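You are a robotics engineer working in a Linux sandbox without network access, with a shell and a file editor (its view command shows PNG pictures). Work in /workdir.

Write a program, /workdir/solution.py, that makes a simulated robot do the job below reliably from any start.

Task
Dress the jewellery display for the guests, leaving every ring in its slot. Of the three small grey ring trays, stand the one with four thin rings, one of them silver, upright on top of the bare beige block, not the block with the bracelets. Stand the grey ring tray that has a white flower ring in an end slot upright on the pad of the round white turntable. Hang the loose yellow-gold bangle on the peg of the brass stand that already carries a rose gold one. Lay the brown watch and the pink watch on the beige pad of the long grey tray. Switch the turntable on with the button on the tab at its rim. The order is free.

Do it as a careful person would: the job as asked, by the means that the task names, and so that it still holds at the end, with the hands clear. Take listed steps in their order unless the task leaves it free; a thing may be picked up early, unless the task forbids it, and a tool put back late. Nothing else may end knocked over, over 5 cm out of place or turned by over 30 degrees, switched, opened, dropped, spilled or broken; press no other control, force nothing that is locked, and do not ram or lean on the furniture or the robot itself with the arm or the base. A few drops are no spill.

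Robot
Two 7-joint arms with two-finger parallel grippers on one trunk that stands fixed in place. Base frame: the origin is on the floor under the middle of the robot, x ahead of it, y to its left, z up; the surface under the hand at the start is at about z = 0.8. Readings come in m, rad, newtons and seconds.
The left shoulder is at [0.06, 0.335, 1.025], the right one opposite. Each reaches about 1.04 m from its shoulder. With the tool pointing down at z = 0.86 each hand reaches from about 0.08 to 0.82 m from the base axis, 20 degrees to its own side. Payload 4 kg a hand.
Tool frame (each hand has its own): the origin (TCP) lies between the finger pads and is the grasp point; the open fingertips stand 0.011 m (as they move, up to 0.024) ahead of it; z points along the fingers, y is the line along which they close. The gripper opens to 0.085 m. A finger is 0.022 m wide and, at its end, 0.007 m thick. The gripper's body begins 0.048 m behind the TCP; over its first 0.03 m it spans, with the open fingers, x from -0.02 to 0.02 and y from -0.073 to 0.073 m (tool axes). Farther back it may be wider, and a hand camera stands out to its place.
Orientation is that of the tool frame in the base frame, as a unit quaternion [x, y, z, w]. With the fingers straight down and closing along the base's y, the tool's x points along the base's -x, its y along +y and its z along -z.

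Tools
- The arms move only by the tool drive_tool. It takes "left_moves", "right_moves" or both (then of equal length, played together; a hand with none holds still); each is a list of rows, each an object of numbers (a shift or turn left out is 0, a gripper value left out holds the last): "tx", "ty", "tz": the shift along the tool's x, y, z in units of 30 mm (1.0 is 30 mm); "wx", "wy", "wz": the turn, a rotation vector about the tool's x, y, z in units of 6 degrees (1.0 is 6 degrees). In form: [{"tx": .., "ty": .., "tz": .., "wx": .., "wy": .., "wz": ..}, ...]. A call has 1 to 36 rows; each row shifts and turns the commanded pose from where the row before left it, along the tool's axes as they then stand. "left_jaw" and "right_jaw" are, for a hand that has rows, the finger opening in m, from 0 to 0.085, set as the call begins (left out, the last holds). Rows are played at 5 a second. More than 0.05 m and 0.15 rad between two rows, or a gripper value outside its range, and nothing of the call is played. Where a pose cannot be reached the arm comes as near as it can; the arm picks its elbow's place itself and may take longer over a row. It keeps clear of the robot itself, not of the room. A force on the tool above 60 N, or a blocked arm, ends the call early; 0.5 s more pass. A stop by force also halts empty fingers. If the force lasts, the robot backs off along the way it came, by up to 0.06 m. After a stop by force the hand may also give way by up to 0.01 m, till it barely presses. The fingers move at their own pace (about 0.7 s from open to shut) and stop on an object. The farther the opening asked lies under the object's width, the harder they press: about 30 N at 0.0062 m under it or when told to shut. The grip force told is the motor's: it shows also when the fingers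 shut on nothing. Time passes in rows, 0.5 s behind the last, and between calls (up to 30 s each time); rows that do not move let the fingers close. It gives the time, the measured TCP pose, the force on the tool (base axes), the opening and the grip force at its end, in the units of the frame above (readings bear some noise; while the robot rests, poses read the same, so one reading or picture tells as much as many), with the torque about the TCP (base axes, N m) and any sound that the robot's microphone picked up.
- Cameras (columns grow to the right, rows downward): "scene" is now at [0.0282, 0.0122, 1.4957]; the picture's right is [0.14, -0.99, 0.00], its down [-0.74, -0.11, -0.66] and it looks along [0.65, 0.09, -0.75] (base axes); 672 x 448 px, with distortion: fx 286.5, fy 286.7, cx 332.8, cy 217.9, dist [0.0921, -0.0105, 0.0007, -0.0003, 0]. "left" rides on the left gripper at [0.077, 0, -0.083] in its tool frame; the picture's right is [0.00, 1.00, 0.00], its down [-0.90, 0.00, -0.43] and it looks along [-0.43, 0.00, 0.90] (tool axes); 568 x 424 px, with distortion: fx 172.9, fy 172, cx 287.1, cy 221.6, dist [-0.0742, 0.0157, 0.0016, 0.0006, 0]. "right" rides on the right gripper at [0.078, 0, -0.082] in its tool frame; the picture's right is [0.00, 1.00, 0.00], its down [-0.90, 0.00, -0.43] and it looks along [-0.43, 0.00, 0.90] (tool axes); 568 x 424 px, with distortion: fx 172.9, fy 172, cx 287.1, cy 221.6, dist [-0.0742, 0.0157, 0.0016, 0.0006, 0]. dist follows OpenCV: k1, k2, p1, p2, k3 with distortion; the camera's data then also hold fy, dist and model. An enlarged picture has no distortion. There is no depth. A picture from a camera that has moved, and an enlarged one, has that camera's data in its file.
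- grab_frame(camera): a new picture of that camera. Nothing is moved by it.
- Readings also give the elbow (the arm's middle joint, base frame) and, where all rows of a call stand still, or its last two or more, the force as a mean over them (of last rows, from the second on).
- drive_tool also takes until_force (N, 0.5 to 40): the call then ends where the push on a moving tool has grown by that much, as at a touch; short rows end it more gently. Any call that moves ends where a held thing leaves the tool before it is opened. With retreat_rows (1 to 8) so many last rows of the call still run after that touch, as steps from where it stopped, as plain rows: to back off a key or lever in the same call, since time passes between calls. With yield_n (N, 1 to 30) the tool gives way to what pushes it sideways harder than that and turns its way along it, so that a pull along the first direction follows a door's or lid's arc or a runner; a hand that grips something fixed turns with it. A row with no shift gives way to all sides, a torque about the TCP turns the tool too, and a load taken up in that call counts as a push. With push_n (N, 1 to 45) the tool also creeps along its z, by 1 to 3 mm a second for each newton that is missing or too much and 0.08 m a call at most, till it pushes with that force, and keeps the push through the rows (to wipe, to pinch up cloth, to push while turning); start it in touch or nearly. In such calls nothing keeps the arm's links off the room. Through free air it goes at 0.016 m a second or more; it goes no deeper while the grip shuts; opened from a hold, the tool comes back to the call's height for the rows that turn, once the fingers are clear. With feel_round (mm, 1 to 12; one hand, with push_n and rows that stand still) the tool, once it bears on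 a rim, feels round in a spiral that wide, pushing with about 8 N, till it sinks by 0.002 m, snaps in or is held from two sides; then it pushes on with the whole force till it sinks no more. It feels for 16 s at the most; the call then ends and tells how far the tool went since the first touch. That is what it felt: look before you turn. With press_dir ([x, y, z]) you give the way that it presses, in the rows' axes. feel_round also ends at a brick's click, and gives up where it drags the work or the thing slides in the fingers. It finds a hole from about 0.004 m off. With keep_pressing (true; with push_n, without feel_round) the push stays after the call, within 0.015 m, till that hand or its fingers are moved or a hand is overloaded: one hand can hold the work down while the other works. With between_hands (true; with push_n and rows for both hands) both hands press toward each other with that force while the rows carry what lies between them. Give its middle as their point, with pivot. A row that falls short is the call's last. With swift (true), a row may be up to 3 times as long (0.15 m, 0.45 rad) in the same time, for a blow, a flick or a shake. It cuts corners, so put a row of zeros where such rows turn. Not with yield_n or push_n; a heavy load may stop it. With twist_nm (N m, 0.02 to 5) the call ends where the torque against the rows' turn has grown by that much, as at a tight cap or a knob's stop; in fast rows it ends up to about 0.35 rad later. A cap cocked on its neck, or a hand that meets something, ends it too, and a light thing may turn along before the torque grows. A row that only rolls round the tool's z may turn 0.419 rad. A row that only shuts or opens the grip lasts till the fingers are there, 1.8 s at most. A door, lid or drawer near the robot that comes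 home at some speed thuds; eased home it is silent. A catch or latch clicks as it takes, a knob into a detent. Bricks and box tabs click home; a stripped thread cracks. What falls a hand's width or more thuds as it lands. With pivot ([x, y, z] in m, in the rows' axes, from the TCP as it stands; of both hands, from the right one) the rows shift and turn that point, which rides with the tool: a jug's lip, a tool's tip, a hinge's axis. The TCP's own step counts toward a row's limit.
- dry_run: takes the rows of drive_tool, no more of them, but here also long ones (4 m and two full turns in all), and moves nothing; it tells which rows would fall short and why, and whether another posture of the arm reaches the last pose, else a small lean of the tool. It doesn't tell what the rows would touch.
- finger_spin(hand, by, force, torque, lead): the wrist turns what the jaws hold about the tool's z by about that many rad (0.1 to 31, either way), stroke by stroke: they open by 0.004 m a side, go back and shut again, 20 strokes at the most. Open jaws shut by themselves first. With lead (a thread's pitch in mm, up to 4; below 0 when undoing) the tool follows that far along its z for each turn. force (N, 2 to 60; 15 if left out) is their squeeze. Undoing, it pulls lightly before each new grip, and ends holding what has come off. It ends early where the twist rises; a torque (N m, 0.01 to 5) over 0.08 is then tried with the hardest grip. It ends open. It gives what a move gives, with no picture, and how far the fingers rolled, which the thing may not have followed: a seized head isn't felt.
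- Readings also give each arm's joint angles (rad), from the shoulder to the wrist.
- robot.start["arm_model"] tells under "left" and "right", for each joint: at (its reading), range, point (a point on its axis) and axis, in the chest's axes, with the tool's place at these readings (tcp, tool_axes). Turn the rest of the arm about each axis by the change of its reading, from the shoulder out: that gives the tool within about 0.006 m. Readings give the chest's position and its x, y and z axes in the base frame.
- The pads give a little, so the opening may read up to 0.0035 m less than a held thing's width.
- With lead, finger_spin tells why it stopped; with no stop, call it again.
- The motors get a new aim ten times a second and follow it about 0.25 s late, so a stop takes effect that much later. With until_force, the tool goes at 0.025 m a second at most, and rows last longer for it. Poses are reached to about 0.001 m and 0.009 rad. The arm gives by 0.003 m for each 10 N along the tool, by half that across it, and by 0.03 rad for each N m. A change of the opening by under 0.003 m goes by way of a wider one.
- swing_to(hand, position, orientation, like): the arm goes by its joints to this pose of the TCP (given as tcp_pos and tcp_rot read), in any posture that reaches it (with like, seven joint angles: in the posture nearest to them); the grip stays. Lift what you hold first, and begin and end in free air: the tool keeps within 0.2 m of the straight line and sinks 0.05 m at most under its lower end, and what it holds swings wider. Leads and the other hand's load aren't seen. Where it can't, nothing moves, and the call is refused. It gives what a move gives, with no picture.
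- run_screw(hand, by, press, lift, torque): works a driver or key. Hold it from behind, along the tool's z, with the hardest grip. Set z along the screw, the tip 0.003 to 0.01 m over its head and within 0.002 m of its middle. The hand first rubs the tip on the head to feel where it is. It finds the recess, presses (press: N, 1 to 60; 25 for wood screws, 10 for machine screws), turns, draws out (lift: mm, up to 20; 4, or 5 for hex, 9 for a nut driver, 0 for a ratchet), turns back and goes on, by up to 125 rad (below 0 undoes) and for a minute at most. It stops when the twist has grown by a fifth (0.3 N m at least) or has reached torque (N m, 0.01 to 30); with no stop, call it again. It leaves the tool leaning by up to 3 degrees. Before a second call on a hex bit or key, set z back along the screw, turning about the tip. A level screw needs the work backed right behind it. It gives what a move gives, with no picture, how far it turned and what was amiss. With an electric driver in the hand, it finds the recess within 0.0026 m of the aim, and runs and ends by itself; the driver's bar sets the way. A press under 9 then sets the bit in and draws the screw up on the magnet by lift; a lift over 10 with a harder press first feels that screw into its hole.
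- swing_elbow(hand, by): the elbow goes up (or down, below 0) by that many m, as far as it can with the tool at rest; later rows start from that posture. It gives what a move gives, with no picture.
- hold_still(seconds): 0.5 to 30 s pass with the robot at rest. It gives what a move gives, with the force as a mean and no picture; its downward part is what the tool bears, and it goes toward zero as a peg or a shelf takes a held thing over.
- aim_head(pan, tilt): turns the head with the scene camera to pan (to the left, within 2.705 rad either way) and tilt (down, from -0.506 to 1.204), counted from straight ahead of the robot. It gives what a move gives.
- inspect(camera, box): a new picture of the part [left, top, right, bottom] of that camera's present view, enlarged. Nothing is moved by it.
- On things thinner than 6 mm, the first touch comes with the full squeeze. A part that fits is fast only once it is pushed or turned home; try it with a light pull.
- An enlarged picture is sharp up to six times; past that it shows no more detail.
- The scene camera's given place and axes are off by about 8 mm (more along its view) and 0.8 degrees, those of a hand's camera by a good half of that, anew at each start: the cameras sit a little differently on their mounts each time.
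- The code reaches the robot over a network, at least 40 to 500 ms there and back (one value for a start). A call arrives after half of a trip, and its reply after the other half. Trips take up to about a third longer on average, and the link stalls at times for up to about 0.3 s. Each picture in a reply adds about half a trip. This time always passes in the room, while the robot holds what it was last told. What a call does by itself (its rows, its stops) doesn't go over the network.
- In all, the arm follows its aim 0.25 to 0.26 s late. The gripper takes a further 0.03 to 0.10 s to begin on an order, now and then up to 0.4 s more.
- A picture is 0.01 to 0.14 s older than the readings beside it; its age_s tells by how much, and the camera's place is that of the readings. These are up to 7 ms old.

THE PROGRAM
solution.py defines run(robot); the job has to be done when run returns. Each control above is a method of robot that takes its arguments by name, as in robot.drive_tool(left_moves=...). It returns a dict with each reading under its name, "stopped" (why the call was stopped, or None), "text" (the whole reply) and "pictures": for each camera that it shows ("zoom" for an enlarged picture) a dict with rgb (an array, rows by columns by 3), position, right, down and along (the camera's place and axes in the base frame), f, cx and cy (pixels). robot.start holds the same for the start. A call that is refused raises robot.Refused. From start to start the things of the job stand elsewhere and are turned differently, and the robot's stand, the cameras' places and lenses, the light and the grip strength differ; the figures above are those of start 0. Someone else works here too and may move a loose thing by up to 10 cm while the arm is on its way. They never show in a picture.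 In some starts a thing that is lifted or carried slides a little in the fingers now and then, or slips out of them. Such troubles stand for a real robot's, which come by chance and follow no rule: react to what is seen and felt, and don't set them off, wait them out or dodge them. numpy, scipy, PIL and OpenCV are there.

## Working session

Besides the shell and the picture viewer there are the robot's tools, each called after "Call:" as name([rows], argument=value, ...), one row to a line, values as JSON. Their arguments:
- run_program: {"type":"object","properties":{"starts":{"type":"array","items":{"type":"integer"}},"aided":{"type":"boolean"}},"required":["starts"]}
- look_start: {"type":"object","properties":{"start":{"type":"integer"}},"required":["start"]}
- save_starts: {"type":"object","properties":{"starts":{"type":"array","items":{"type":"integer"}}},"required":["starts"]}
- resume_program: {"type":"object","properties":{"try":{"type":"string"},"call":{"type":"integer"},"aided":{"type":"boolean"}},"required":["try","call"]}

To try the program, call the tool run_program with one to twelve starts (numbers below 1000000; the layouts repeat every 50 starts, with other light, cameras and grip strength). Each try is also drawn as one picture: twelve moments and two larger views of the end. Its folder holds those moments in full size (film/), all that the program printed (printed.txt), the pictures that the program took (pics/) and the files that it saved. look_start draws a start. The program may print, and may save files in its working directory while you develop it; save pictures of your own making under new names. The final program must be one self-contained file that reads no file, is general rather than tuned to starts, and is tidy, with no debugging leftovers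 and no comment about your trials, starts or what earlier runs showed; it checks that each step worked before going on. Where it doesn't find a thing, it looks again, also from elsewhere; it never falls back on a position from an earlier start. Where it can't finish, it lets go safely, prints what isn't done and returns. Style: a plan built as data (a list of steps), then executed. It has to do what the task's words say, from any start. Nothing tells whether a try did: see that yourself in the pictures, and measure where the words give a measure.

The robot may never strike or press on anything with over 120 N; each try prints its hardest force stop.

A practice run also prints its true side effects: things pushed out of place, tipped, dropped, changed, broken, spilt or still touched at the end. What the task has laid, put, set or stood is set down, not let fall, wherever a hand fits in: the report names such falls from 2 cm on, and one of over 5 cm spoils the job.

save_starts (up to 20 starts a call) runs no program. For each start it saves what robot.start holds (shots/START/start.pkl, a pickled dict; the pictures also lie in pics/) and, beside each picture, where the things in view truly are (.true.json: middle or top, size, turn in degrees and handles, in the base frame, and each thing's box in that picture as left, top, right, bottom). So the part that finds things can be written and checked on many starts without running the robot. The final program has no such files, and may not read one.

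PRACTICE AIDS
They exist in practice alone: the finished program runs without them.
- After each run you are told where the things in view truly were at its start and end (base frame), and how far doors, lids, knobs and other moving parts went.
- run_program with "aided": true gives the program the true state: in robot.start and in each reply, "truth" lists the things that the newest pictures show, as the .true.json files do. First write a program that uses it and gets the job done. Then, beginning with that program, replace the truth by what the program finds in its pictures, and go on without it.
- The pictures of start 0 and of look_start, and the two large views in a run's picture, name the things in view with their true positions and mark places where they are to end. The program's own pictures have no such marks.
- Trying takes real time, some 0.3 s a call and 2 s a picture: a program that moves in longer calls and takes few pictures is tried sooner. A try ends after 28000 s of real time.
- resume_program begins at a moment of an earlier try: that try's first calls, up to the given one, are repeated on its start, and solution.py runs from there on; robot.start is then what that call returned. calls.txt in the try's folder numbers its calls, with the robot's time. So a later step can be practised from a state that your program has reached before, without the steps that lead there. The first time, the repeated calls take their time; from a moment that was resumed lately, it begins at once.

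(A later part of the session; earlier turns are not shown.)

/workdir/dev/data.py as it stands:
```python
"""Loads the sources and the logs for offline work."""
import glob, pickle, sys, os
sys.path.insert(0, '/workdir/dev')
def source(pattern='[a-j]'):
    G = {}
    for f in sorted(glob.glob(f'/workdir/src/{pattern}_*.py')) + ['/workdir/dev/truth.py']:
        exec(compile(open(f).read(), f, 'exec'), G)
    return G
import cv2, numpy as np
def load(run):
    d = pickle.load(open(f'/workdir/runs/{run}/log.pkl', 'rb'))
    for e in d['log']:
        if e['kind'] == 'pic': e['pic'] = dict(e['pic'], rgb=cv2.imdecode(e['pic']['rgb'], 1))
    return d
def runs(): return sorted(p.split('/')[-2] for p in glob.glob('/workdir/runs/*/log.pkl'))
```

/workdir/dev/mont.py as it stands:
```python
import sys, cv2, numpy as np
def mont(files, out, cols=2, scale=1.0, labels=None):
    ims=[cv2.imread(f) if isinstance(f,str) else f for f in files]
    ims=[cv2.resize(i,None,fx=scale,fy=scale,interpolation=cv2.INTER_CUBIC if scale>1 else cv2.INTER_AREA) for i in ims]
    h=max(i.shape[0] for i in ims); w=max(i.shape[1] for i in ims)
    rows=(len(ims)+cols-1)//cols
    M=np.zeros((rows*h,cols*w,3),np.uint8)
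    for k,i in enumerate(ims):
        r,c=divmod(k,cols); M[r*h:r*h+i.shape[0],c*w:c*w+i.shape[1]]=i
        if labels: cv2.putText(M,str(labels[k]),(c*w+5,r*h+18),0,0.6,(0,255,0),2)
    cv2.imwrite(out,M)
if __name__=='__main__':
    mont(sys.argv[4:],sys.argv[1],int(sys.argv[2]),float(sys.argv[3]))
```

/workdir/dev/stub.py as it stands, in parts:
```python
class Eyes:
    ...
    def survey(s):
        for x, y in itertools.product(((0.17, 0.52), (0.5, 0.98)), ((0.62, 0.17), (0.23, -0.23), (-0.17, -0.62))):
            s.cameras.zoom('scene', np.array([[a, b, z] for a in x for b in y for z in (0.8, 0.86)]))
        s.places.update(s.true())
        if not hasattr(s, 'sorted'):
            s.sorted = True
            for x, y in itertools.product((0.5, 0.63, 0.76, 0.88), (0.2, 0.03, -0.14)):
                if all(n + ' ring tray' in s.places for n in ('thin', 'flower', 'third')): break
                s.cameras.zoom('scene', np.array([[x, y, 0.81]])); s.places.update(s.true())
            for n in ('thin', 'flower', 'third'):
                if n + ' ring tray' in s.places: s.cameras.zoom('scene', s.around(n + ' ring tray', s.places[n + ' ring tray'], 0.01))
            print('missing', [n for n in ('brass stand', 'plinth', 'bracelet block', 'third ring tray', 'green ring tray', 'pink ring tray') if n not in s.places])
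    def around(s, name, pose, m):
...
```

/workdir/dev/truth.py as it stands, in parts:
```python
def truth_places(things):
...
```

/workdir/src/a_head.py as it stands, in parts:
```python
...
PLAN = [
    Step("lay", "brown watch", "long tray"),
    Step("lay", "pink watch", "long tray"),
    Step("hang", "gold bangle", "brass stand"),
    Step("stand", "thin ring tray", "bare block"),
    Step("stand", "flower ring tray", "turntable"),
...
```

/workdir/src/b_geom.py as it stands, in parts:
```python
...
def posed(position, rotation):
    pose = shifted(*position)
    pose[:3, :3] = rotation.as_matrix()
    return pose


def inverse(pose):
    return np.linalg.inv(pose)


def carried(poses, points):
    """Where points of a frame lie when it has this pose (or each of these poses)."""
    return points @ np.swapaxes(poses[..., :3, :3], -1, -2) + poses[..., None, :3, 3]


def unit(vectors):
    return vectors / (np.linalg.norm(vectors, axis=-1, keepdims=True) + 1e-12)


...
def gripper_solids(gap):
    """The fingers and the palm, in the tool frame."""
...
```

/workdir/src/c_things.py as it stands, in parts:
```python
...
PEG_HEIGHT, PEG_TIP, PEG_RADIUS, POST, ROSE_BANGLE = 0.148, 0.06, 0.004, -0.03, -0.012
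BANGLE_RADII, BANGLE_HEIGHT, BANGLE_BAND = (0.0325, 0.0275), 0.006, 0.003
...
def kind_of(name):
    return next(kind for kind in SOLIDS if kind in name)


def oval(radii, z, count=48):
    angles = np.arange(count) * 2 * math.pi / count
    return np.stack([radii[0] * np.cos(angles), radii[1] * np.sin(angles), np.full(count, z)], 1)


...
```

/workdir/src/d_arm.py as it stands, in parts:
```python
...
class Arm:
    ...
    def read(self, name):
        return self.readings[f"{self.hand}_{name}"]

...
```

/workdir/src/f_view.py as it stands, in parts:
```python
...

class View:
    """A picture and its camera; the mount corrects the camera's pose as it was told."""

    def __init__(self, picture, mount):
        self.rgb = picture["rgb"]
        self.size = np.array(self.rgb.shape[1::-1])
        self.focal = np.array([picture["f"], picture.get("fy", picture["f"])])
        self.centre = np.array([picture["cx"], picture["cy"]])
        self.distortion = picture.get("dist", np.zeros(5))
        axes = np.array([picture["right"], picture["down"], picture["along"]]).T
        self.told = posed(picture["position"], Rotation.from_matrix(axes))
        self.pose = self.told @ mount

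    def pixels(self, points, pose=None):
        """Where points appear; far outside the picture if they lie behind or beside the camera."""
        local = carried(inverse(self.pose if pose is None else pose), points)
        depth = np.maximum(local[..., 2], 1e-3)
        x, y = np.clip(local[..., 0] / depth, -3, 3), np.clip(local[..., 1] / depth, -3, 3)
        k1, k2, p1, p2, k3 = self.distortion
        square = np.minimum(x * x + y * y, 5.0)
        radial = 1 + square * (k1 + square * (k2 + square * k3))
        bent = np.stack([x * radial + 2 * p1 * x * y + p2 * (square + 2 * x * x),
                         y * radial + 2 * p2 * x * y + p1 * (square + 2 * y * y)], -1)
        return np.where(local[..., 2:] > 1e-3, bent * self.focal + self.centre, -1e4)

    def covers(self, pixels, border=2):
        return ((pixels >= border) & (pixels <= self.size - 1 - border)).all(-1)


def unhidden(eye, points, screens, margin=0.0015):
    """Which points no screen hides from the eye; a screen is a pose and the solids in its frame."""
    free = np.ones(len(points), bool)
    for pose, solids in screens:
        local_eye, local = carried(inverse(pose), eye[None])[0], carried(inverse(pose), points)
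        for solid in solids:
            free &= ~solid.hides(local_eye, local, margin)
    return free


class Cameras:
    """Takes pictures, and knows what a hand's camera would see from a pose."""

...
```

View /workdir/view/a.png

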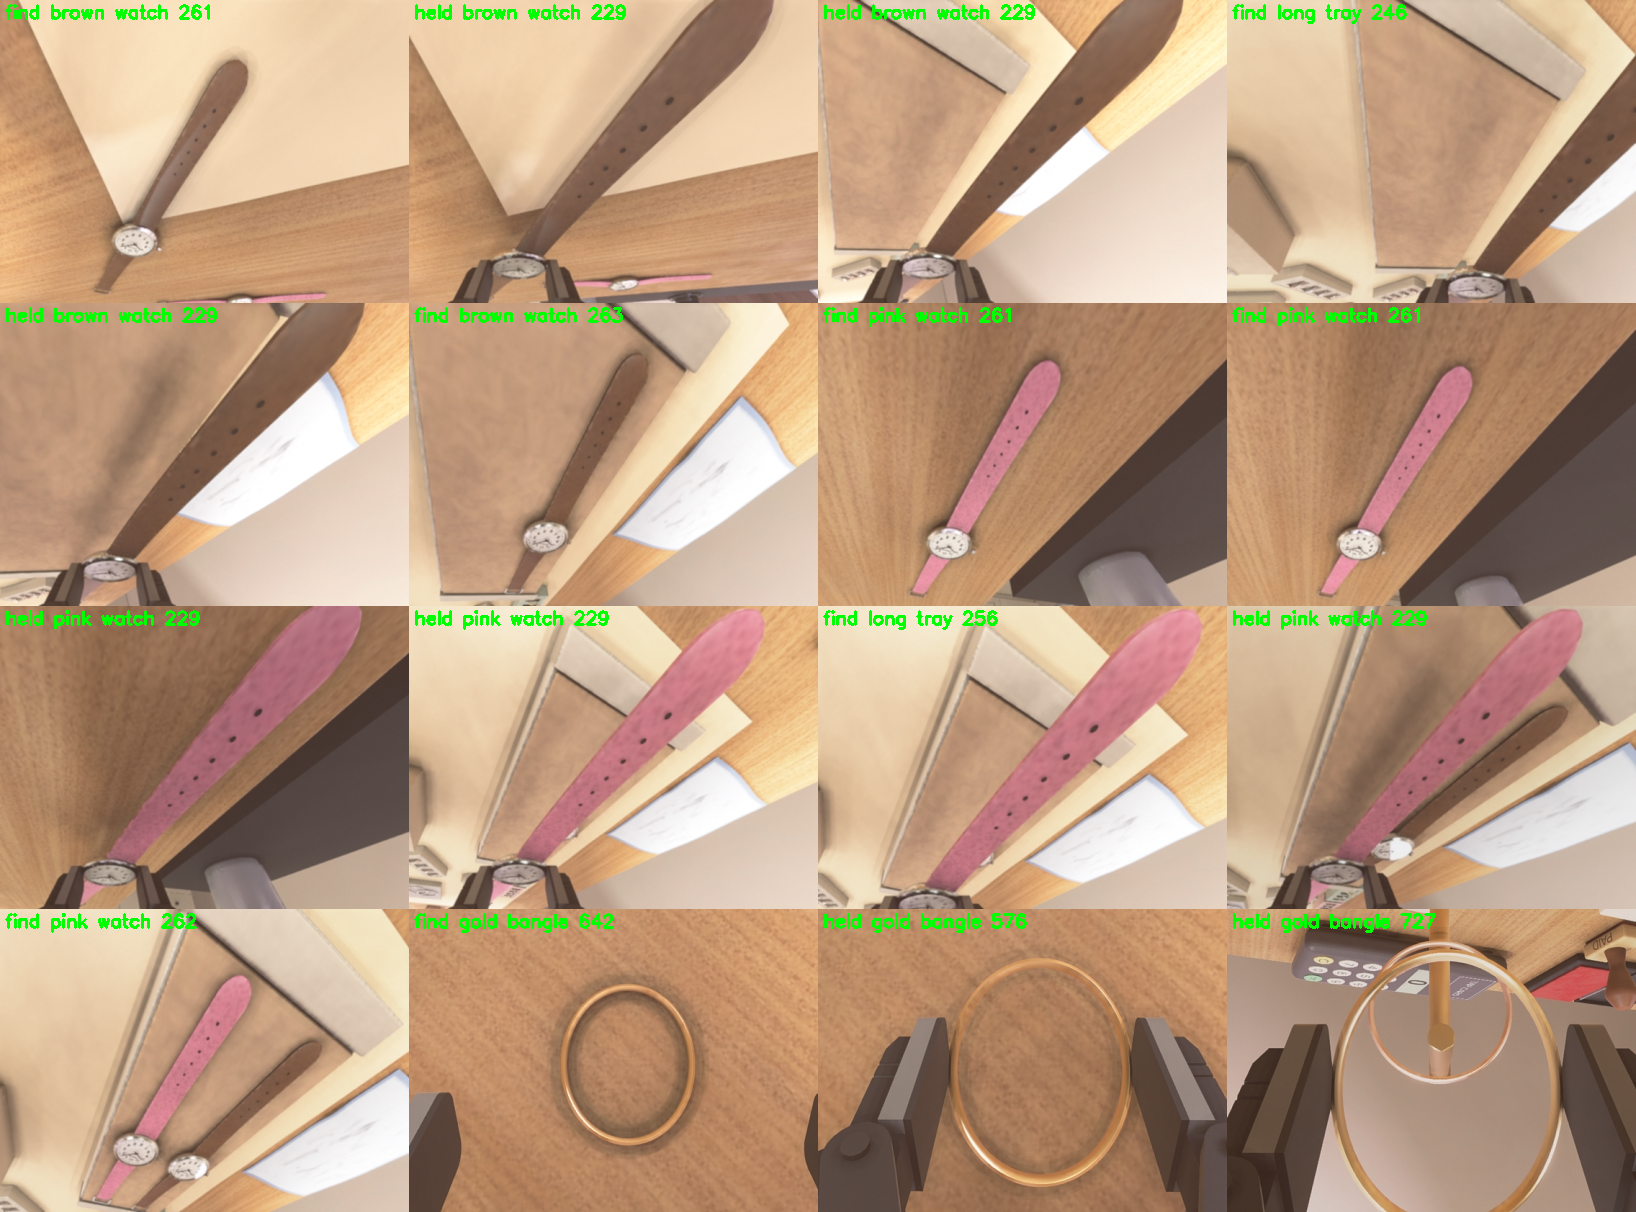

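View /workdir/view/b.png

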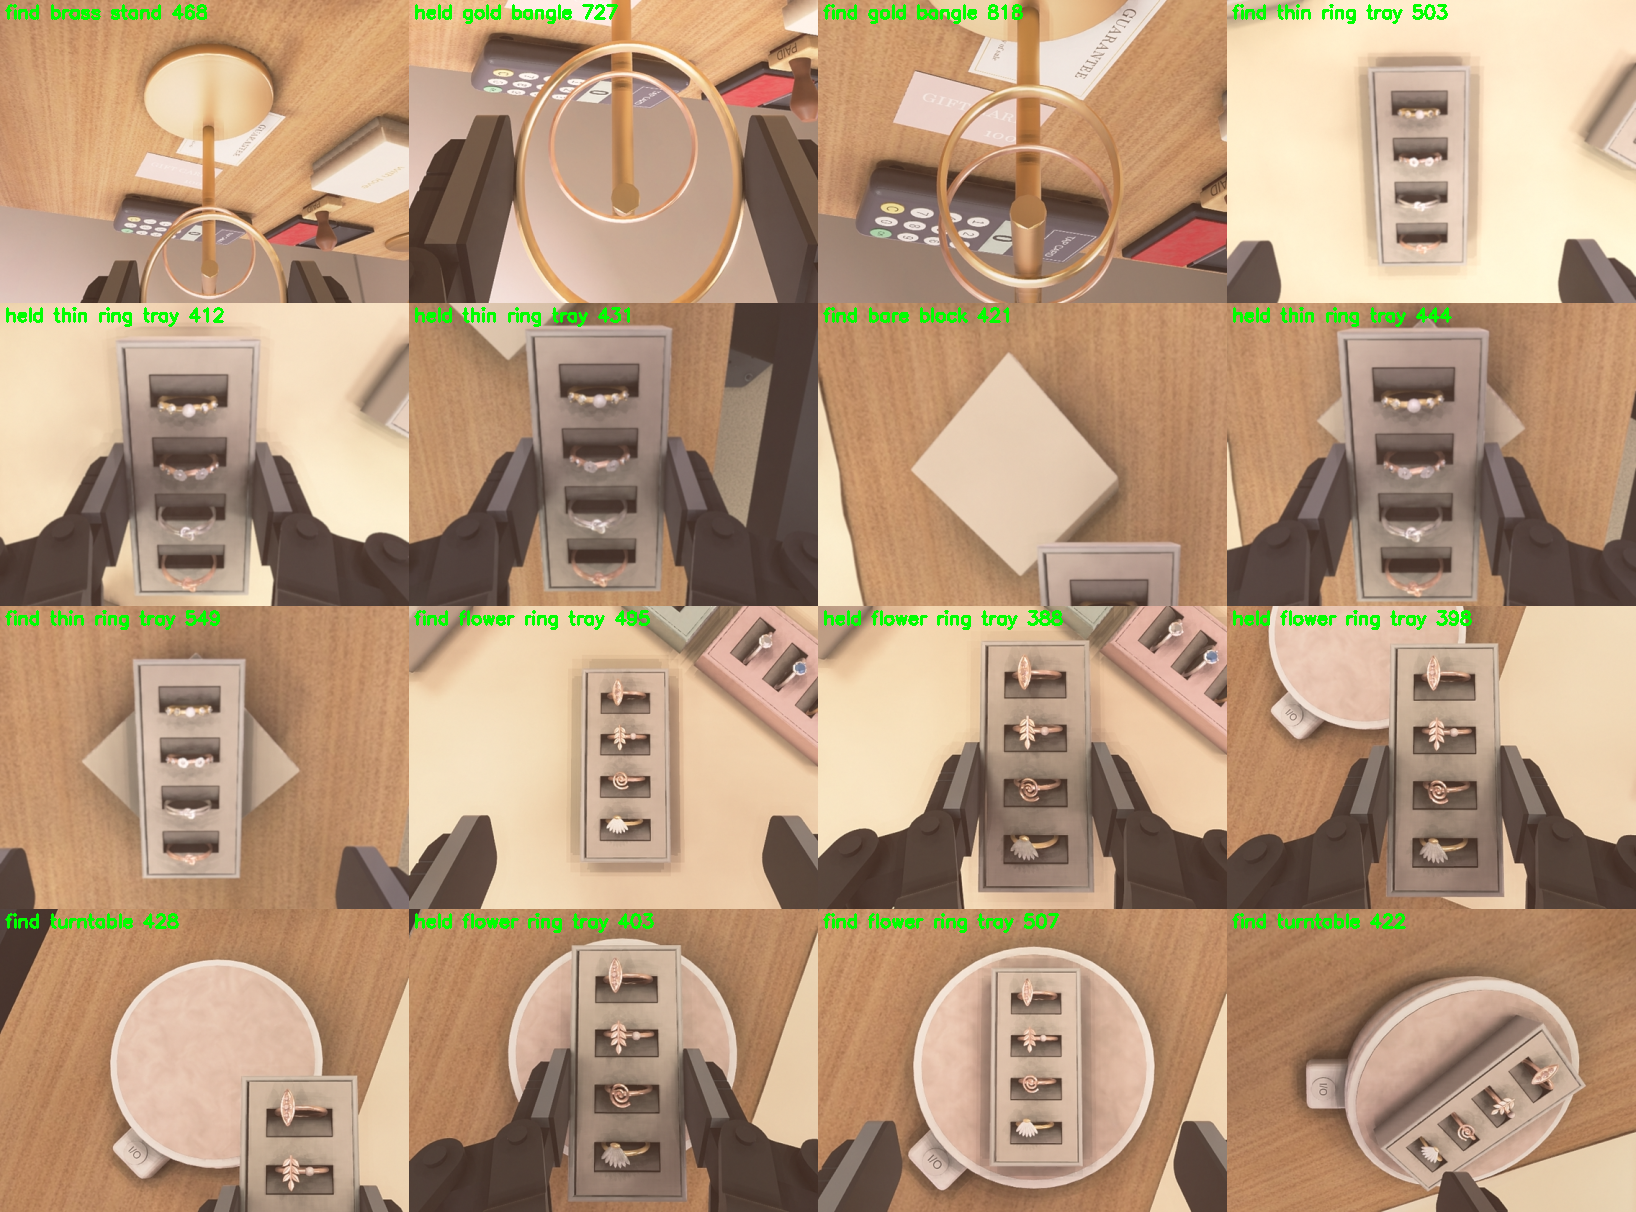

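```bash
cd /workdir
python3 - <<'E'
import sys; sys.path.insert(0,'dev')
from data import *
for r in ['006_start7','006_start1']:
  d=load(r)
  for e in d['log'][7:20]:
    if e['kind']=='pic':
        p=e['pic']; print(e['camera'],p['rgb'].shape,round(p['f']),round(p['cx']),round(p['cy']),p['position'],p['right'],p['along'])
    else: print(e['kind'])
names={}
for r in runs():
    d=load(r)
    for e in d['log']:
        if e['kind']=='pic':
            for k,t in e['all'].items(): names[k]=t
for k,t in sorted(names.items()): print(k,t.get('centre') or t.get('top'),t.get('size'),t.get('foot_top_z'))
E
```

```text
right (424, 568, 3) 173 287 222 [ 0.3995 -0.4564  1.1522] [-1.e+00  3.e-03 -9.e-04] [ 0.0021  0.4278 -0.9038]
scene (448, 672, 3) 293 333 218 [ 2.4700e-02 -1.0000e-04  1.4899e+00] [-0.0013 -1.      0.    ] [ 0.6054 -0.0008 -0.7959]
calibrate
scene (448, 672, 3) 738 794 45 [ 2.4700e-02 -1.0000e-04  1.4899e+00] [-0.0013 -1.      0.    ] [ 0.6054 -0.0008 -0.7959]
scene (448, 672, 3) 846 338 31 [ 2.4700e-02 -1.0000e-04  1.4899e+00] [-0.0013 -1.      0.    ] [ 0.6054 -0.0008 -0.7959]
scene (448, 672, 3) 722 -116 51 [ 2.4700e-02 -1.0000e-04  1.4899e+00] [-0.0013 -1.      0.    ] [ 0.6054 -0.0008 -0.7959]
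scene (448, 672, 3) 1007 811 382 [ 2.4700e-02 -1.0000e-04  1.4899e+00] [-0.0013 -1.      0.    ] [ 0.6054 -0.0008 -0.7959]
scene (448, 672, 3) 1115 339 396 [ 2.4700e-02 -1.0000e-04  1.4899e+00] [-0.0013 -1.      0.    ] [ 0.6054 -0.0008 -0.7959]
scene (448, 672, 3) 1007 -134 382 [ 2.4700e-02 -1.0000e-04  1.4899e+00] [-0.0013 -1.      0.    ] [ 0.6054 -0.0008 -0.7959]
scene (448, 672, 3) 1762 335 477 [ 2.4700e-02 -1.0000e-04  1.4899e+00] [-0.0013 -1.      0.    ] [ 0.6054 -0.0008 -0.7959]
scene (448, 672, 3) 1764 269 632 [ 2.4700e-02 -1.0000e-04  1.4899e+00] [-0.0013 -1.      0.    ] [ 0.6054 -0.0008 -0.7959]
scene (448, 672, 3) 1756 192 310 [ 2.4700e-02 -1.0000e-04  1.4899e+00] [-0.0013 -1.      0.    ] [ 0.6054 -0.0008 -0.7959]
survey
right (424, 568, 3) 173 287 222 [ 0.4    -0.4572  1.1533] [-1.      0.0062 -0.0023] [ 0.0047  0.4284 -0.9036]
scene (448, 672, 3) 266 333 218 [ 0.0247 -0.      1.4899] [-6.e-04 -1.e+00  0.e+00] [ 6.052e-01 -4.000e-04 -7.960e-01]
calibrate
scene (448, 672, 3) 718 789 51 [ 0.0247 -0.      1.4899] [-6.e-04 -1.e+00  0.e+00] [ 6.052e-01 -4.000e-04 -7.960e-01]
scene (448, 672, 3) 848 338 29 [ 0.0247 -0.      1.4899] [-6.e-04 -1.e+00  0.e+00] [ 6.052e-01 -4.000e-04 -7.960e-01]
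scene (448, 672, 3) 722 -117 51 [ 0.0247 -0.      1.4899] [-6.e-04 -1.e+00  0.e+00] [ 6.052e-01 -4.000e-04 -7.960e-01]
scene (448, 672, 3) 1008 808 383 [ 0.0247 -0.      1.4899] [-6.e-04 -1.e+00  0.e+00] [ 6.052e-01 -4.000e-04 -7.960e-01]
scene (448, 672, 3) 1114 339 397 [ 0.0247 -0.      1.4899] [-6.e-04 -1.e+00  0.e+00] [ 6.052e-01 -4.000e-04 -7.960e-01]
scene (448, 672, 3) 1007 -133 384 [ 0.0247 -0.      1.4899] [-6.e-04 -1.e+00  0.e+00] [ 6.052e-01 -4.000e-04 -7.960e-01]
scene (448, 672, 3) 1618 723 163 [ 0.0247 -0.      1.4899] [-6.e-04 -1.e+00  0.e+00] [ 6.052e-01 -4.000e-04 -7.960e-01]
scene (448, 672, 3) 1606 394 163 [ 0.0247 -0.      1.4899] [-6.e-04 -1.e+00  0.e+00] [ 6.052e-01 -4.000e-04 -7.960e-01]
scene (448, 672, 3) 1615 72 163 [ 0.0247 -0.      1.4899] [-6.e-04 -1.e+00  0.e+00] [ 6.052e-01 -4.000e-04 -7.960e-01]
scene (448, 672, 3) 1596 688 351 [ 0.0247 -0.      1.4899] [-6.e-04 -1.e+00  0.e+00] [ 6.052e-01 -4.000e-04 -7.960e-01]
bangle stand peg [0.556, -0.542, 0.952] [0.008, 0.08] None
blue polishing cloth [1.071, 0.277, 0.801] None None
bracelet display block [0.668, 0.168, 0.827] [0.1, 0.097, 0.052] [0.801, 0.853]
brass bangle stand [0.561, -0.554, 0.878] [0.1, 0.11, 0.155] [0.8, 0.956]
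brown watch [0.89, 0.224, 0.837] [0.235, 0.04, 0.01] [0.831, 0.842]
cleaning basket [0.73, 0.585, 0.824] [0.104, 0.064, 0.049] [0.8, 0.849]
cleaning drawer [0.454, 0.44, 0.699] None None
diamond solitaire ring [0.932, -0.056, 0.82] [0.021, 0.007, 0.023] [0.809, 0.832]
display turntable [0.427, -0.246, 0.813] [0.136, 0.16, 0.027] [0.8, 0.827]
dull gold band [0.585, 0.655, 0.805] [0.021, 0.002, 0.021] [0.804, 0.806]
dull silver twist ring [0.612, 0.622, 0.805] [0.021, 0.004, 0.021] [0.803, 0.808]
frosted rose bangle [0.687, -0.182, 0.817] [0.061, 0.05, 0.003] [0.816, 0.819]
gold bangle [0.555, -0.538, 0.923] [0.065, 0.055, 0.006] [0.89, 0.957]
gold bar ring [0.56, -0.073, 0.82] [0.02, 0.013, 0.022] [0.809, 0.831]
gold pearl ring [0.402, -0.072, 0.872] [0.02, 0.004, 0.023] [0.86, 0.883]
gold wreath ring [0.573, -0.073, 0.819] [0.019, 0.013, 0.02] [0.809, 0.829]
green ring box [0.84, -0.41, 0.811] [0.052, 0.052, 0.022] [0.8, 0.822]
green ring box lid [0.885, -0.41, 0.846] None None
green ring dish [0.6, 0.64, 0.809] [0.11, 0.107, 0.017] [0.8, 0.817]
green ring tray [0.932, 0.023, 0.811] [0.045, 0.098, 0.021] [0.801, 0.822]
grey bangle plinth [0.7, -0.204, 0.808] [0.13, 0.092, 0.015] [0.801, 0.816]
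grey watch tray [0.863, 0.224, 0.817] [0.28, 0.122, 0.034] [0.8, 0.834]
guarantee card [0.6, -0.602, 0.8] [0.09, 0.07, 0.0] [0.8, 0.8]
knot ring tray [0.4, -0.043, 0.863] [0.045, 0.098, 0.021] [0.852, 0.873]
packing drawer [0.453, -0.4, 0.699] None None
pearl sprig ring [0.429, -0.223, 0.854] [0.021, 0.013, 0.023] [0.842, 0.866]
pink gift card [0.58, -0.685, 0.8] [0.086, 0.054, 0.001] [0.8, 0.801]
pink ring box [0.72, -0.45, 0.811] [0.052, 0.052, 0.022] [0.8, 0.822]
pink ring box lid [0.72, -0.45, 0.836] None None
pink ring tray [0.982, -0.135, 0.811] [0.045, 0.098, 0.021] [0.801, 0.822]
pink watch [0.833, 0.225, 0.837] [0.235, 0.04, 0.01] [0.831, 0.842]
plain gold band [0.932, 0.052, 0.819] [0.021, 0.002, 0.021] [0.809, 0.829]
purple flower ring [0.882, 0.01, 0.82] [0.021, 0.008, 0.023] [0.809, 0.832]
rose gold bar ring [0.581, -0.074, 0.82] [0.02, 0.013, 0.022] [0.809, 0.831]
rose gold blossom ring [0.4, -0.051, 0.871] [0.021, 0.004, 0.021] [0.86, 0.882]
rose gold butterfly bracelet [0.649, 0.168, 0.854] [0.012, 0.01, 0.003] [0.853, 0.856]
rose gold butterfly bracelet chain [0.646, 0.207, 0.844] None None
rose gold butterfly bracelet eye [0.595, 0.22, 0.808] [0.001, 0.006, 0.008] [0.804, 0.812]
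rose gold butterfly bracelet hook [0.699, 0.067, 0.809] [0.001, 0.005, 0.009] [0.804, 0.813]
rose gold knot ring [0.399, -0.008, 0.871] [0.022, 0.005, 0.022] [0.86, 0.883]
rose gold marquise ring [0.421, -0.203, 0.854] [0.021, 0.013, 0.022] [0.842, 0.865]
rose gold spiral ring [0.436, -0.243, 0.853] [0.019, 0.008, 0.021] [0.842, 0.864]
rose gold wreath ring [0.602, -0.072, 0.819] [0.019, 0.013, 0.02] [0.809, 0.829]
round rose gold bangle [0.568, -0.57, 0.922] [0.062, 0.062, 0.004] [0.891, 0.953]
satin table runner [0.759, -0.005, 0.8] None None
scale tare key [0.548, 0.764, 0.819] None None
shell ring tray [0.432, -0.236, 0.845] [0.045, 0.098, 0.021] [0.834, 0.856]
silver bangle [0.712, -0.143, 0.82] [0.061, 0.05, 0.003] [0.815, 0.825]
silver butterfly bracelet [0.687, 0.169, 0.854] [0.012, 0.01, 0.003] [0.853, 0.856]
silver butterfly bracelet chain [0.684, 0.206, 0.846] None None
silver butterfly bracelet eye [0.733, 0.169, 0.814] [0.001, 0.006, 0.008] [0.81, 0.818]
silver double band [0.932, 0.03, 0.819] [0.021, 0.004, 0.021] [0.809, 0.829]
silver knot ring [0.401, -0.029, 0.871] [0.022, 0.005, 0.022] [0.86, 0.883]
small block top [0.4, -0.042, 0.852] [0.07, 0.07] None
small display block [0.4, -0.042, 0.826] [0.075, 0.075, 0.052] [0.8, 0.852]
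terminal clear key [0.551, -0.776, 0.827] None None
terminal eight key [0.572, -0.75, 0.827] None None
terminal enter key [0.551, -0.774, 0.827] None None
terminal seven key [0.572, -0.726, 0.827] None None
terminal zero key [0.551, -0.75, 0.827] None None
turntable pad [0.432, -0.235, 0.834] [0.086, 0.086] None
turntable plate [0.432, -0.235, 0.831] None None
turntable switch [0.399, -0.309, 0.816] None None
watch tray pad [0.863, 0.224, 0.832] [0.24, 0.112] None
white ring dish [0.86, 0.46, 0.809] [0.11, 0.107, 0.017] [0.8, 0.817]
white shell ring [0.443, -0.263, 0.853] [0.019, 0.009, 0.021] [0.842, 0.865]
wide silver cuff [0.965, 0.459, 0.807] [0.067, 0.054, 0.014] [0.8, 0.814]
wreath ring tray [0.595, -0.075, 0.811] [0.045, 0.098, 0.021] [0.801, 0.822]
```

```bash
cd /workdir && python3 - <<'E'
s=open('src/f_view.py').read()
s=s.replace('''    def covers(self, pixels, border=2):
        return ((pixels >= border) & (pixels <= self.size - 1 - border)).all(-1)
''','''    def covers(self, pixels, border=2):
        return ((pixels >= border) & (pixels <= self.size - 1 - border)).all(-1)

    @functools.cached_property
    def tones(self):
        """Brightness, red against green and blue against green, as logarithms: light only shifts them."""
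        mix = np.array([[0.3, 0.5, 0.2], [2, -2, 0], [0, -2, 2]], np.float32)
        return cv2.GaussianBlur(np.log(self.rgb + np.float32(16)) @ mix.T, (0, 0), 0.8)

    @functools.cached_property
    def slopes(self):
        return slopes_of(self.tones)

    def sample(self, points):
        return picked(self.tones, self.pixels(points))
''')
s=s.replace('''class View:''','''def picked(image, pixels):
    """An image's values at pixels given as a list or a grid."""
    grid = np.atleast_3d(pixels.T).T if pixels.ndim < 3 else pixels
    values = cv2.remap(image, grid.astype(np.float32), None, cv2.INTER_LINEAR, borderMode=cv2.BORDER_REPLICATE)
    return values.reshape(*pixels.shape[:-1], -1)


def slopes_of(image):
    """The slopes along the columns and the rows, and the slope below which there is only grain."""
    right, down = (cv2.Scharr(image, -1, *order, scale=1 / 32) for order in ((1, 0), (0, 1)))
    steepness = np.sqrt((right[::3, ::3] ** 2 + down[::3, ::3] ** 2).sum(-1))
    return right, down, 0.004 + 1.5 * float(np.median(steepness[steepness > 0]))


class View:''')
open('src/f_view.py','w').write(s)
E
cat > src/g_edges.py <<'E'
# ------------------------------------------------------------- edge models and their fitting

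def edge(corners, facing=(0, 0, 0), radius=0.0, spacing=0.004):
    """Points along a line of corners. A row holds a point, the line's direction, the way that
    must face the camera (zero: any) and, for a round rod, how far to the side its outline lies."""
    corners = np.array(corners, float)
    rows = []
    for a, b in zip(corners, corners[1:]):
        count = max(1, round(np.linalg.norm(b - a) / spacing))
        rows += [[*(a + (b - a) * (i + 0.5) / count), *unit(b - a), *facing, side]
                 for i in range(count) for side in {radius, -radius}]
    return np.array(rows)


def rectangle(length, width, z, x=0.0, spacing=0.004):
    signs = ((1, 1), (-1, 1), (-1, -1), (1, -1), (1, 1))
    return edge([(x + a * length / 2, b * width / 2, z) for a, b in signs], spacing=spacing)


def loop(radii, z, radius=0.0, side=False):
    """An oval; with side, it is the foot of a wall that hides its far half."""
    corners = oval(np.broadcast_to(radii, 2), z, round(np.mean(radii) * 1500))
    rows = edge([*corners, corners[0]], radius=radius, spacing=1)
    rows[:, 6:8] = side * unit(rows[:, :2])
    return rows


def walls(length, width, top, spacing=0.006):
    """The feet and the upright edges of a box's four walls."""
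    corners = np.array([(1, 1), (-1, 1), (-1, -1), (1, -1), (1, 1)]) * (length / 2, width / 2)
    return np.concatenate([edge([(*a, top), (*a, 0), (*b, 0), (*b, top)], (*unit(a + b), 0), spacing=spacing)
                           for a, b in zip(corners, corners[1:])])


Model = namedtuple("Model", "outline edges period turns")


def model(outline, rest=(), period=180, turns=(0,)):
    """The level outline is searched for at every yaw up to its period; all edges are then fitted,
    beginning from each of the further turns."""
    return Model(np.concatenate(outline), np.concatenate([*outline, *rest]), period, turns)


def box_model(length, width, top, period=180):
    return model([rectangle(length, width, top)], [walls(length, width, top)], period)


SLOTS = np.array([-1.5, -0.5, 0.5, 1.5]) * 0.0215
ALL_ROUND = range(0, 360, 15)
MODELS = {
    "ring tray": model([rectangle(0.098, 0.045, 0.021)] + [rectangle(0.0105, 0.0245, 0.021, x) for x in SLOTS],
                       [walls(0.098, 0.045, 0.021)]),
    "watch": model([loop(0.02, 0.008), loop(0.017, 0.0104)]
                   + [edge([(end * 0.022, side * 0.01, 0.007), (end * 0.1, side * 0.009, 0.004)])
                      for end in (1, -1) for side in (1, -1)]),
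    "gold bangle": model([loop(np.subtract(BANGLE_RADII, 0.0016), 0.003, 0.0018)]),
    "bare block": box_model(0.072, 0.072, 0.052, 90),
    "bracelet block": box_model(0.1, 0.097, 0.052),
    "plinth": box_model(0.13, 0.092, 0.015),
    "long tray": model([rectangle(0.274, 0.118, 0.033, spacing=0.008), rectangle(0.244, 0.112, 0.032, spacing=0.008)],
                       [walls(0.274, 0.118, 0.033, 0.012)]),
    "turntable": model([loop(0.068, 0.034), loop(0.062, 0.034)],
                       [loop(0.068, 0.0, side=True),
                        edge([(0.07, 0.015, 0.015), (0.092, 0.015, 0.015), (0.092, -0.015, 0.015), (0.07, -0.015, 0.015)], (1, 0, 0.5), spacing=0.002)],
                       1, ALL_ROUND),
    "brass stand": model([loop(0.05, 0.008)],
                         [loop(0.05, 0.0, side=True), edge([(POST, 0, 0.012), (POST, 0, 0.15)], radius=0.005, spacing=0.006),
                          edge([(POST + 0.006, 0, PEG_HEIGHT), (PEG_TIP, 0, PEG_HEIGHT)], radius=PEG_RADIUS)],
                         1, ALL_ROUND),
}


def in_picture(view, pose, edges, screens):
    """The edge points that the view shows: in the thing's frame, as pixels, and their normals in the picture."""
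    eye = carried(inverse(pose), view.pose[None, :3, 3])[0]
    edges = edges[(edges[:, 6:9] * unit(eye - edges[:, :3])).sum(1) >= 0]
    points = edges[:, :3] + unit(np.cross(edges[:, 3:6], edges[:, :3] - eye)) * edges[:, 9:]
    pixels = view.pixels(carried(pose, points))
    ahead = unit(view.pixels(carried(pose, points + 0.0005 * edges[:, 3:6])) - pixels)
    seen = view.covers(pixels, 3) & unhidden(view.pose[:3, 3], carried(pose, points), screens)
    return points[seen], pixels[seen], ahead[seen] @ [[0, 1], [-1, 0]]


def edginess(view, pixels, normals, reach):
    """Along each normal, in half pixels: from 0 to 1, how clearly an edge crosses it there."""
    grid = pixels[:, None] + normals[:, None] * np.arange(-2 * reach, 2 * reach + 1)[:, None] / 2
    right, down, grain = view.slopes
    right, down = picked(right, grid), picked(down, grid)
    x, y = normals.T.astype(np.float32)[..., None, None]
    across, along = np.linalg.norm(right * x + down * y, axis=-1), np.linalg.norm(right * y - down * x, axis=-1)
    peak = ndimage.maximum_filter1d(across, 7) + 1e-6
    return np.maximum(across - along, 0) / (peak + grain) * (across / peak) ** 2


def twisted(twist):
    return posed(twist[:3], Rotation.from_rotvec(twist[3:]))


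def sliding(shift, degrees):
    """The freedoms of a thing that stands on something level."""
    return np.diag([shift, shift, 0, 0, 0, math.radians(degrees)])[[0, 1, 5]]


Fit = namedtuple("Fit", "score count pose")


def fit(views, edges, pose, freedoms, rounds=3):
    """Moves the pose until the edges lie on those of the views, each given with its screens.

    The freedoms are the largest twists to try, in the thing's frame. The score tells by how much
    more the pictures show edges under the model's than beside them.
    """
    notches = np.linspace(-1, 1, round(2200 ** (1 / len(freedoms))) // 2 * 2 + 1, dtype=np.float32)
    trials = np.stack(np.meshgrid(*[notches] * len(freedoms)), -1).reshape(-1, len(freedoms))
    gains = []
    for _ in range(rounds):
        totals, gains = -0.02 * (trials ** 2).sum(1), []
        for view, screens in views:
            points, pixels, normals = in_picture(view, pose, edges, screens)
            if len(points) < 8:
                continue
            nudged = np.array([pose @ twisted(0.01 * twist) for twist in freedoms])
            rates = (100 * ((view.pixels(carried(nudged, points)) - pixels) * normals).sum(-1)).astype(np.float32)
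            reach = int(min(np.abs(rates).sum(0).max(), 90)) + 9
            slack = np.linalg.norm(rates, axis=0).mean() * (notches[1] - notches[0])
            profiles = edginess(view, pixels, normals, reach)
            profiles = ndimage.gaussian_filter1d(ndimage.maximum_filter1d(profiles, 1 + 2 * int(0.7 * slack)), 0.6 + 0.5 * slack)
            columns = np.clip(2 * (trials @ rates + reach) + 0.5, 0, 4 * reach).astype(np.int32)
            values = profiles.ravel()[columns + np.arange(len(points), dtype=np.int32) * profiles.shape[1]]
            totals = totals + values.sum(1)
            gains.append(values - profiles.mean(1))
        if not gains:
            return Fit(0.0, 0, pose)
        best = totals.argmax()
        pose = pose @ twisted(trials[best] @ freedoms)
        freedoms = freedoms * 1.7 * (notches[1] - notches[0])
    gains = np.concatenate([gain[best] for gain in gains])
    return Fit(float(gains.mean()), len(gains), pose)
E
cat > dev/vt.py <<'E'
"""Helpers for offline vision tests."""
from data import *
from mont import mont
G = source(); globals().update({k: v for k, v in G.items() if not k.startswith('__')})
def tool_of(e, hand): return posed(e['state'][hand + '_tcp_pos'], Rotation.from_quat(e['state'][hand + '_tcp_rot']))
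def screens_of(e):
    h = e['camera']
    return [] if h == 'scene' else [(tool_of(e, h), gripper_solids(e['state'][h + '_finger_gap']))]
def truth_of(e, fresh=False): return truth_places(list(e['truth']) if fresh else list(e['all'].values()))
def draw(view, items, scale=1, crop=None):
    im = cv2.resize(view.rgb[..., ::-1].copy(), None, fx=scale, fy=scale, interpolation=cv2.INTER_CUBIC)
    allp = []
    for pose, edges, screens, col in items:
        _, px, n = in_picture(view, pose, edges, screens)
        for p in (px + 0.5) * scale - 0.5:
            cv2.circle(im, tuple(int(round(16 * v)) for v in p), 10, col, -1, cv2.LINE_AA, 4); allp.append(p)
    if crop and allp:
        a = np.maximum(np.min(allp, 0) - crop, 0).astype(int); b = (np.max(allp, 0) + crop).astype(int)
        im = im[a[1]:b[1], a[0]:b[0]]
    return im
def fitbox(im, w, h):
    s = min(w / im.shape[1], h / im.shape[0]); return cv2.resize(im, None, fx=s, fy=s, interpolation=cv2.INTER_AREA if s < 1 else cv2.INTER_CUBIC)
E
cat > dev/truemount.py <<'E'
"""Estimates the true mounts from the true places; saves runs/X/mounts.pkl."""
from vt import *
import time
def estimate(run):
    d = load(run); log = d['log']
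    first = next(i for i, e in enumerate(log) if e['kind'] == 'survey')
    P0 = truth_of(log[first - 1])
    out = {}
    for cam in ('left', 'right', 'scene'):
        m = np.zeros(6)
        for it, span in enumerate((0.02, 0.004, 0.003)):
            obs = []
            for i, e in enumerate(log[:first]):
                if e['kind'] != 'pic' or e['camera'] != cam or (cam == 'scene' and 'dist' in e['pic']): continue
                v = View(e['pic'], twisted(m))
                for n, p in P0.items():
                    M = MODELS[kind_of(n)]
                    f = fit([(v, screens_of(e))], M.edges, p, sliding(span, 3))
                    if f.count > 0.5 * len(M.edges) and f.score > 0.15:
                        z = M.outline[:, 2].mean()
                        obs.append((v, v.pixels(carried(f.pose, np.array([[0, 0, z]])))[0], carried(p, np.array([[0, 0, z]])), n, f.score))
            def res(x):
                return np.concatenate([(v.pixels(p, v.told @ twisted(x))[0] - px) * np.linalg.norm(p[0] - v.told[:3, 3]) / v.focal[0] * 1000 for v, px, p, *_ in obs] + [x[:3] / 0.01, x[3:] / 0.02])
            m = optimize.least_squares(res, m, loss='cauchy', f_scale=0.7, x_scale=0.001).x
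        r = np.linalg.norm(res(m)[:-6].reshape(-1, 2), axis=1)
        print(run, cam, len(obs), 'mm', np.round(m[:3] * 1000, 1), 'deg', np.round(np.degrees(m[3:]), 2), 'res med %.2f 90%% %.2f' % (np.median(r), np.percentile(r, 90)))
        out[cam] = twisted(m)
    pickle.dump(out, open(f'/workdir/runs/{run}/mounts.pkl', 'wb'))
if __name__ == '__main__':
    for r in sys.argv[1:] or runs():
        t = time.time(); estimate(r); print(time.time() - t)
E
cd dev && python3 truemount.py 005_start4 006_start1 006_start2 006_start7 006_start63
```

```text
005_start4 left 25 mm [4.4 6.2 6.1] deg [-0.13  0.23  0.23] res med 1.11 90% 2.71
005_start4 right 23 mm [1.6 2.7 5. ] deg [ 0.16 -0.07 -0.15] res med 0.84 90% 1.83
005_start4 scene 28 mm [-4.   1.3 -4.2] deg [0.6  0.66 0.16] res med 0.63 90% 1.66
18.031038761138916
006_start1 left 23 mm [-3.5 -0.2 -5.6] deg [-0.19 -0.43 -0.01] res med 0.62 90% 3.73
006_start1 right 18 mm [-0.1  2.  -2.2] deg [ 0.19  0.34 -0.09] res med 1.05 90% 3.83
006_start1 scene 41 mm [  0.5  -0.2 -10.8] deg [-0.47  0.31 -0.61] res med 0.60 90% 2.22
24.73619818687439
006_start2 left 31 mm [ 1.9  1.6 -5.4] deg [ 0.04 -0.02 -0.52] res med 1.40 90% 3.91
006_start2 right 21 mm [-2.3  4.2  4.3] deg [-0.21  0.12 -0.04] res med 1.05 90% 2.30
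006_start2 scene 25 mm [ 5.9 -0.2 -3.2] deg [-0.02 -0.12 -0.1 ] res med 0.45 90% 1.17
23.672779083251953
006_start7 left 24 mm [5.8 1.6 8.7] deg [ 0.56 -0.12  0.19] res med 1.46 90% 5.23
006_start7 right 20 mm [-0.8 -2.7  5.2] deg [ 0.11 -0.48  0.05] res med 1.10 90% 2.03
006_start7 scene 23 mm [ 1.  -8.2 10.6] deg [ 0.28 -0.6  -0.22] res med 0.50 90% 2.51
20.145360469818115
006_start63 left 25 mm [-1.9  1.3 -4.3] deg [ 0.27 -0.03 -0.4 ] res med 1.89 90% 4.75
006_start63 right 28 mm [0.8 1.  1.6] deg [-0.21  0.24  0.12] res med 1.09 90% 2.00
006_start63 scene 26 mm [13.1  3.8 -2. ] deg [-0.79 -0.5  -0.67] res med 0.71 90% 2.08
25.038330078125
```

```bash
cd /workdir/dev && cat > rect.py <<'E'
from vt import *
def rect(view, pose, z, hx, hy, step, grid=0.01):
    xs = np.arange(-hx, hx + step / 2, step); ys = np.arange(hy, -hy - step / 2, -step)
    X, Y = np.meshgrid(xs, ys); pts = np.stack([X, Y, np.full_like(X, z)], -1)
    im = picked(view.rgb, view.pixels(carried(pose, pts.reshape(-1, 3))).reshape(*X.shape, 2))[..., ::-1].copy()
    if grid:
        for x in np.arange(-int(hx / grid), int(hx / grid) + 1) * grid:
            for y in np.arange(-int(hy / grid), int(hy / grid) + 1) * grid:
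                cv2.circle(im, (round((x + hx) / step), round((hy - y) / step)), 1, (255, 0, 0) if abs(x) > 1e-6 and abs(y) > 1e-6 else (0, 0, 255), -1)
    return im
def looks(run, kind):
    d = load(run); m = pickle.load(open(f'/workdir/runs/{run}/mounts.pkl', 'rb'))
    for e in d['log']:
        if e['kind'] == 'find' and kind in e['args'][1]:
            p = d['log'][e['first']]; n = e['args'][1]
            yield n, View(p['pic'], m[p['camera']]), truth_of(p)[n], screens_of(p)
if __name__ == '__main__':
    R = ['005_start4', '006_start2', '006_start7', '006_start63']
    ims = []
    for r in R[:2]:
        for n, v, p, s in list(looks(r, 'ring tray'))[:3:2]:
            f = fit([(v, s)], MODELS['ring tray'].edges, p, sliding(0.004, 3)); print(n, f.score, np.round((inverse(p) @ f.pose)[:3, 3], 4))
            ims.append(rect(v, f.pose, 0.021, 0.056, 0.028, 0.00014))
    for r in R[:2]:
        for n, v, p, s in list(looks(r, 'watch'))[:3:2]:
            f = fit([(v, s)], MODELS['watch'].edges, p, sliding(0.004, 3)); print(n, f.score, np.round((inverse(p) @ f.pose)[:3, 3], 4))
            ims.append(np.vstack([rect(v, f.pose, 0.005, 0.13, 0.026, 0.000325), rect(v, f.pose, 0.0104, 0.065, 0.022, 0.0001625)[:240]]))
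    mont(ims, '../view/a.png', 2, 1)
E
python3 rect.py
```

```text
thin ring tray 0.17989712953567505 [0.0019 0.0004 0.    ]
flower ring tray 0.18630342185497284 [0.0024 0.0011 0.    ]
thin ring tray 0.2565614879131317 [-0.0009 -0.0012  0.    ]
flower ring tray 0.2837122976779938 [0.0008 0.0013 0.    ]
brown watch 0.3252585232257843 [-0.0008 -0.0007  0.    ]
pink watch 0.44206175208091736 [0.0003 0.0006 0.    ]
brown watch 0.2706330120563507 [0.0012 0.0012 0.    ]
pink watch 0.3885098695755005 [-0.0001 -0.001   0.    ]
```

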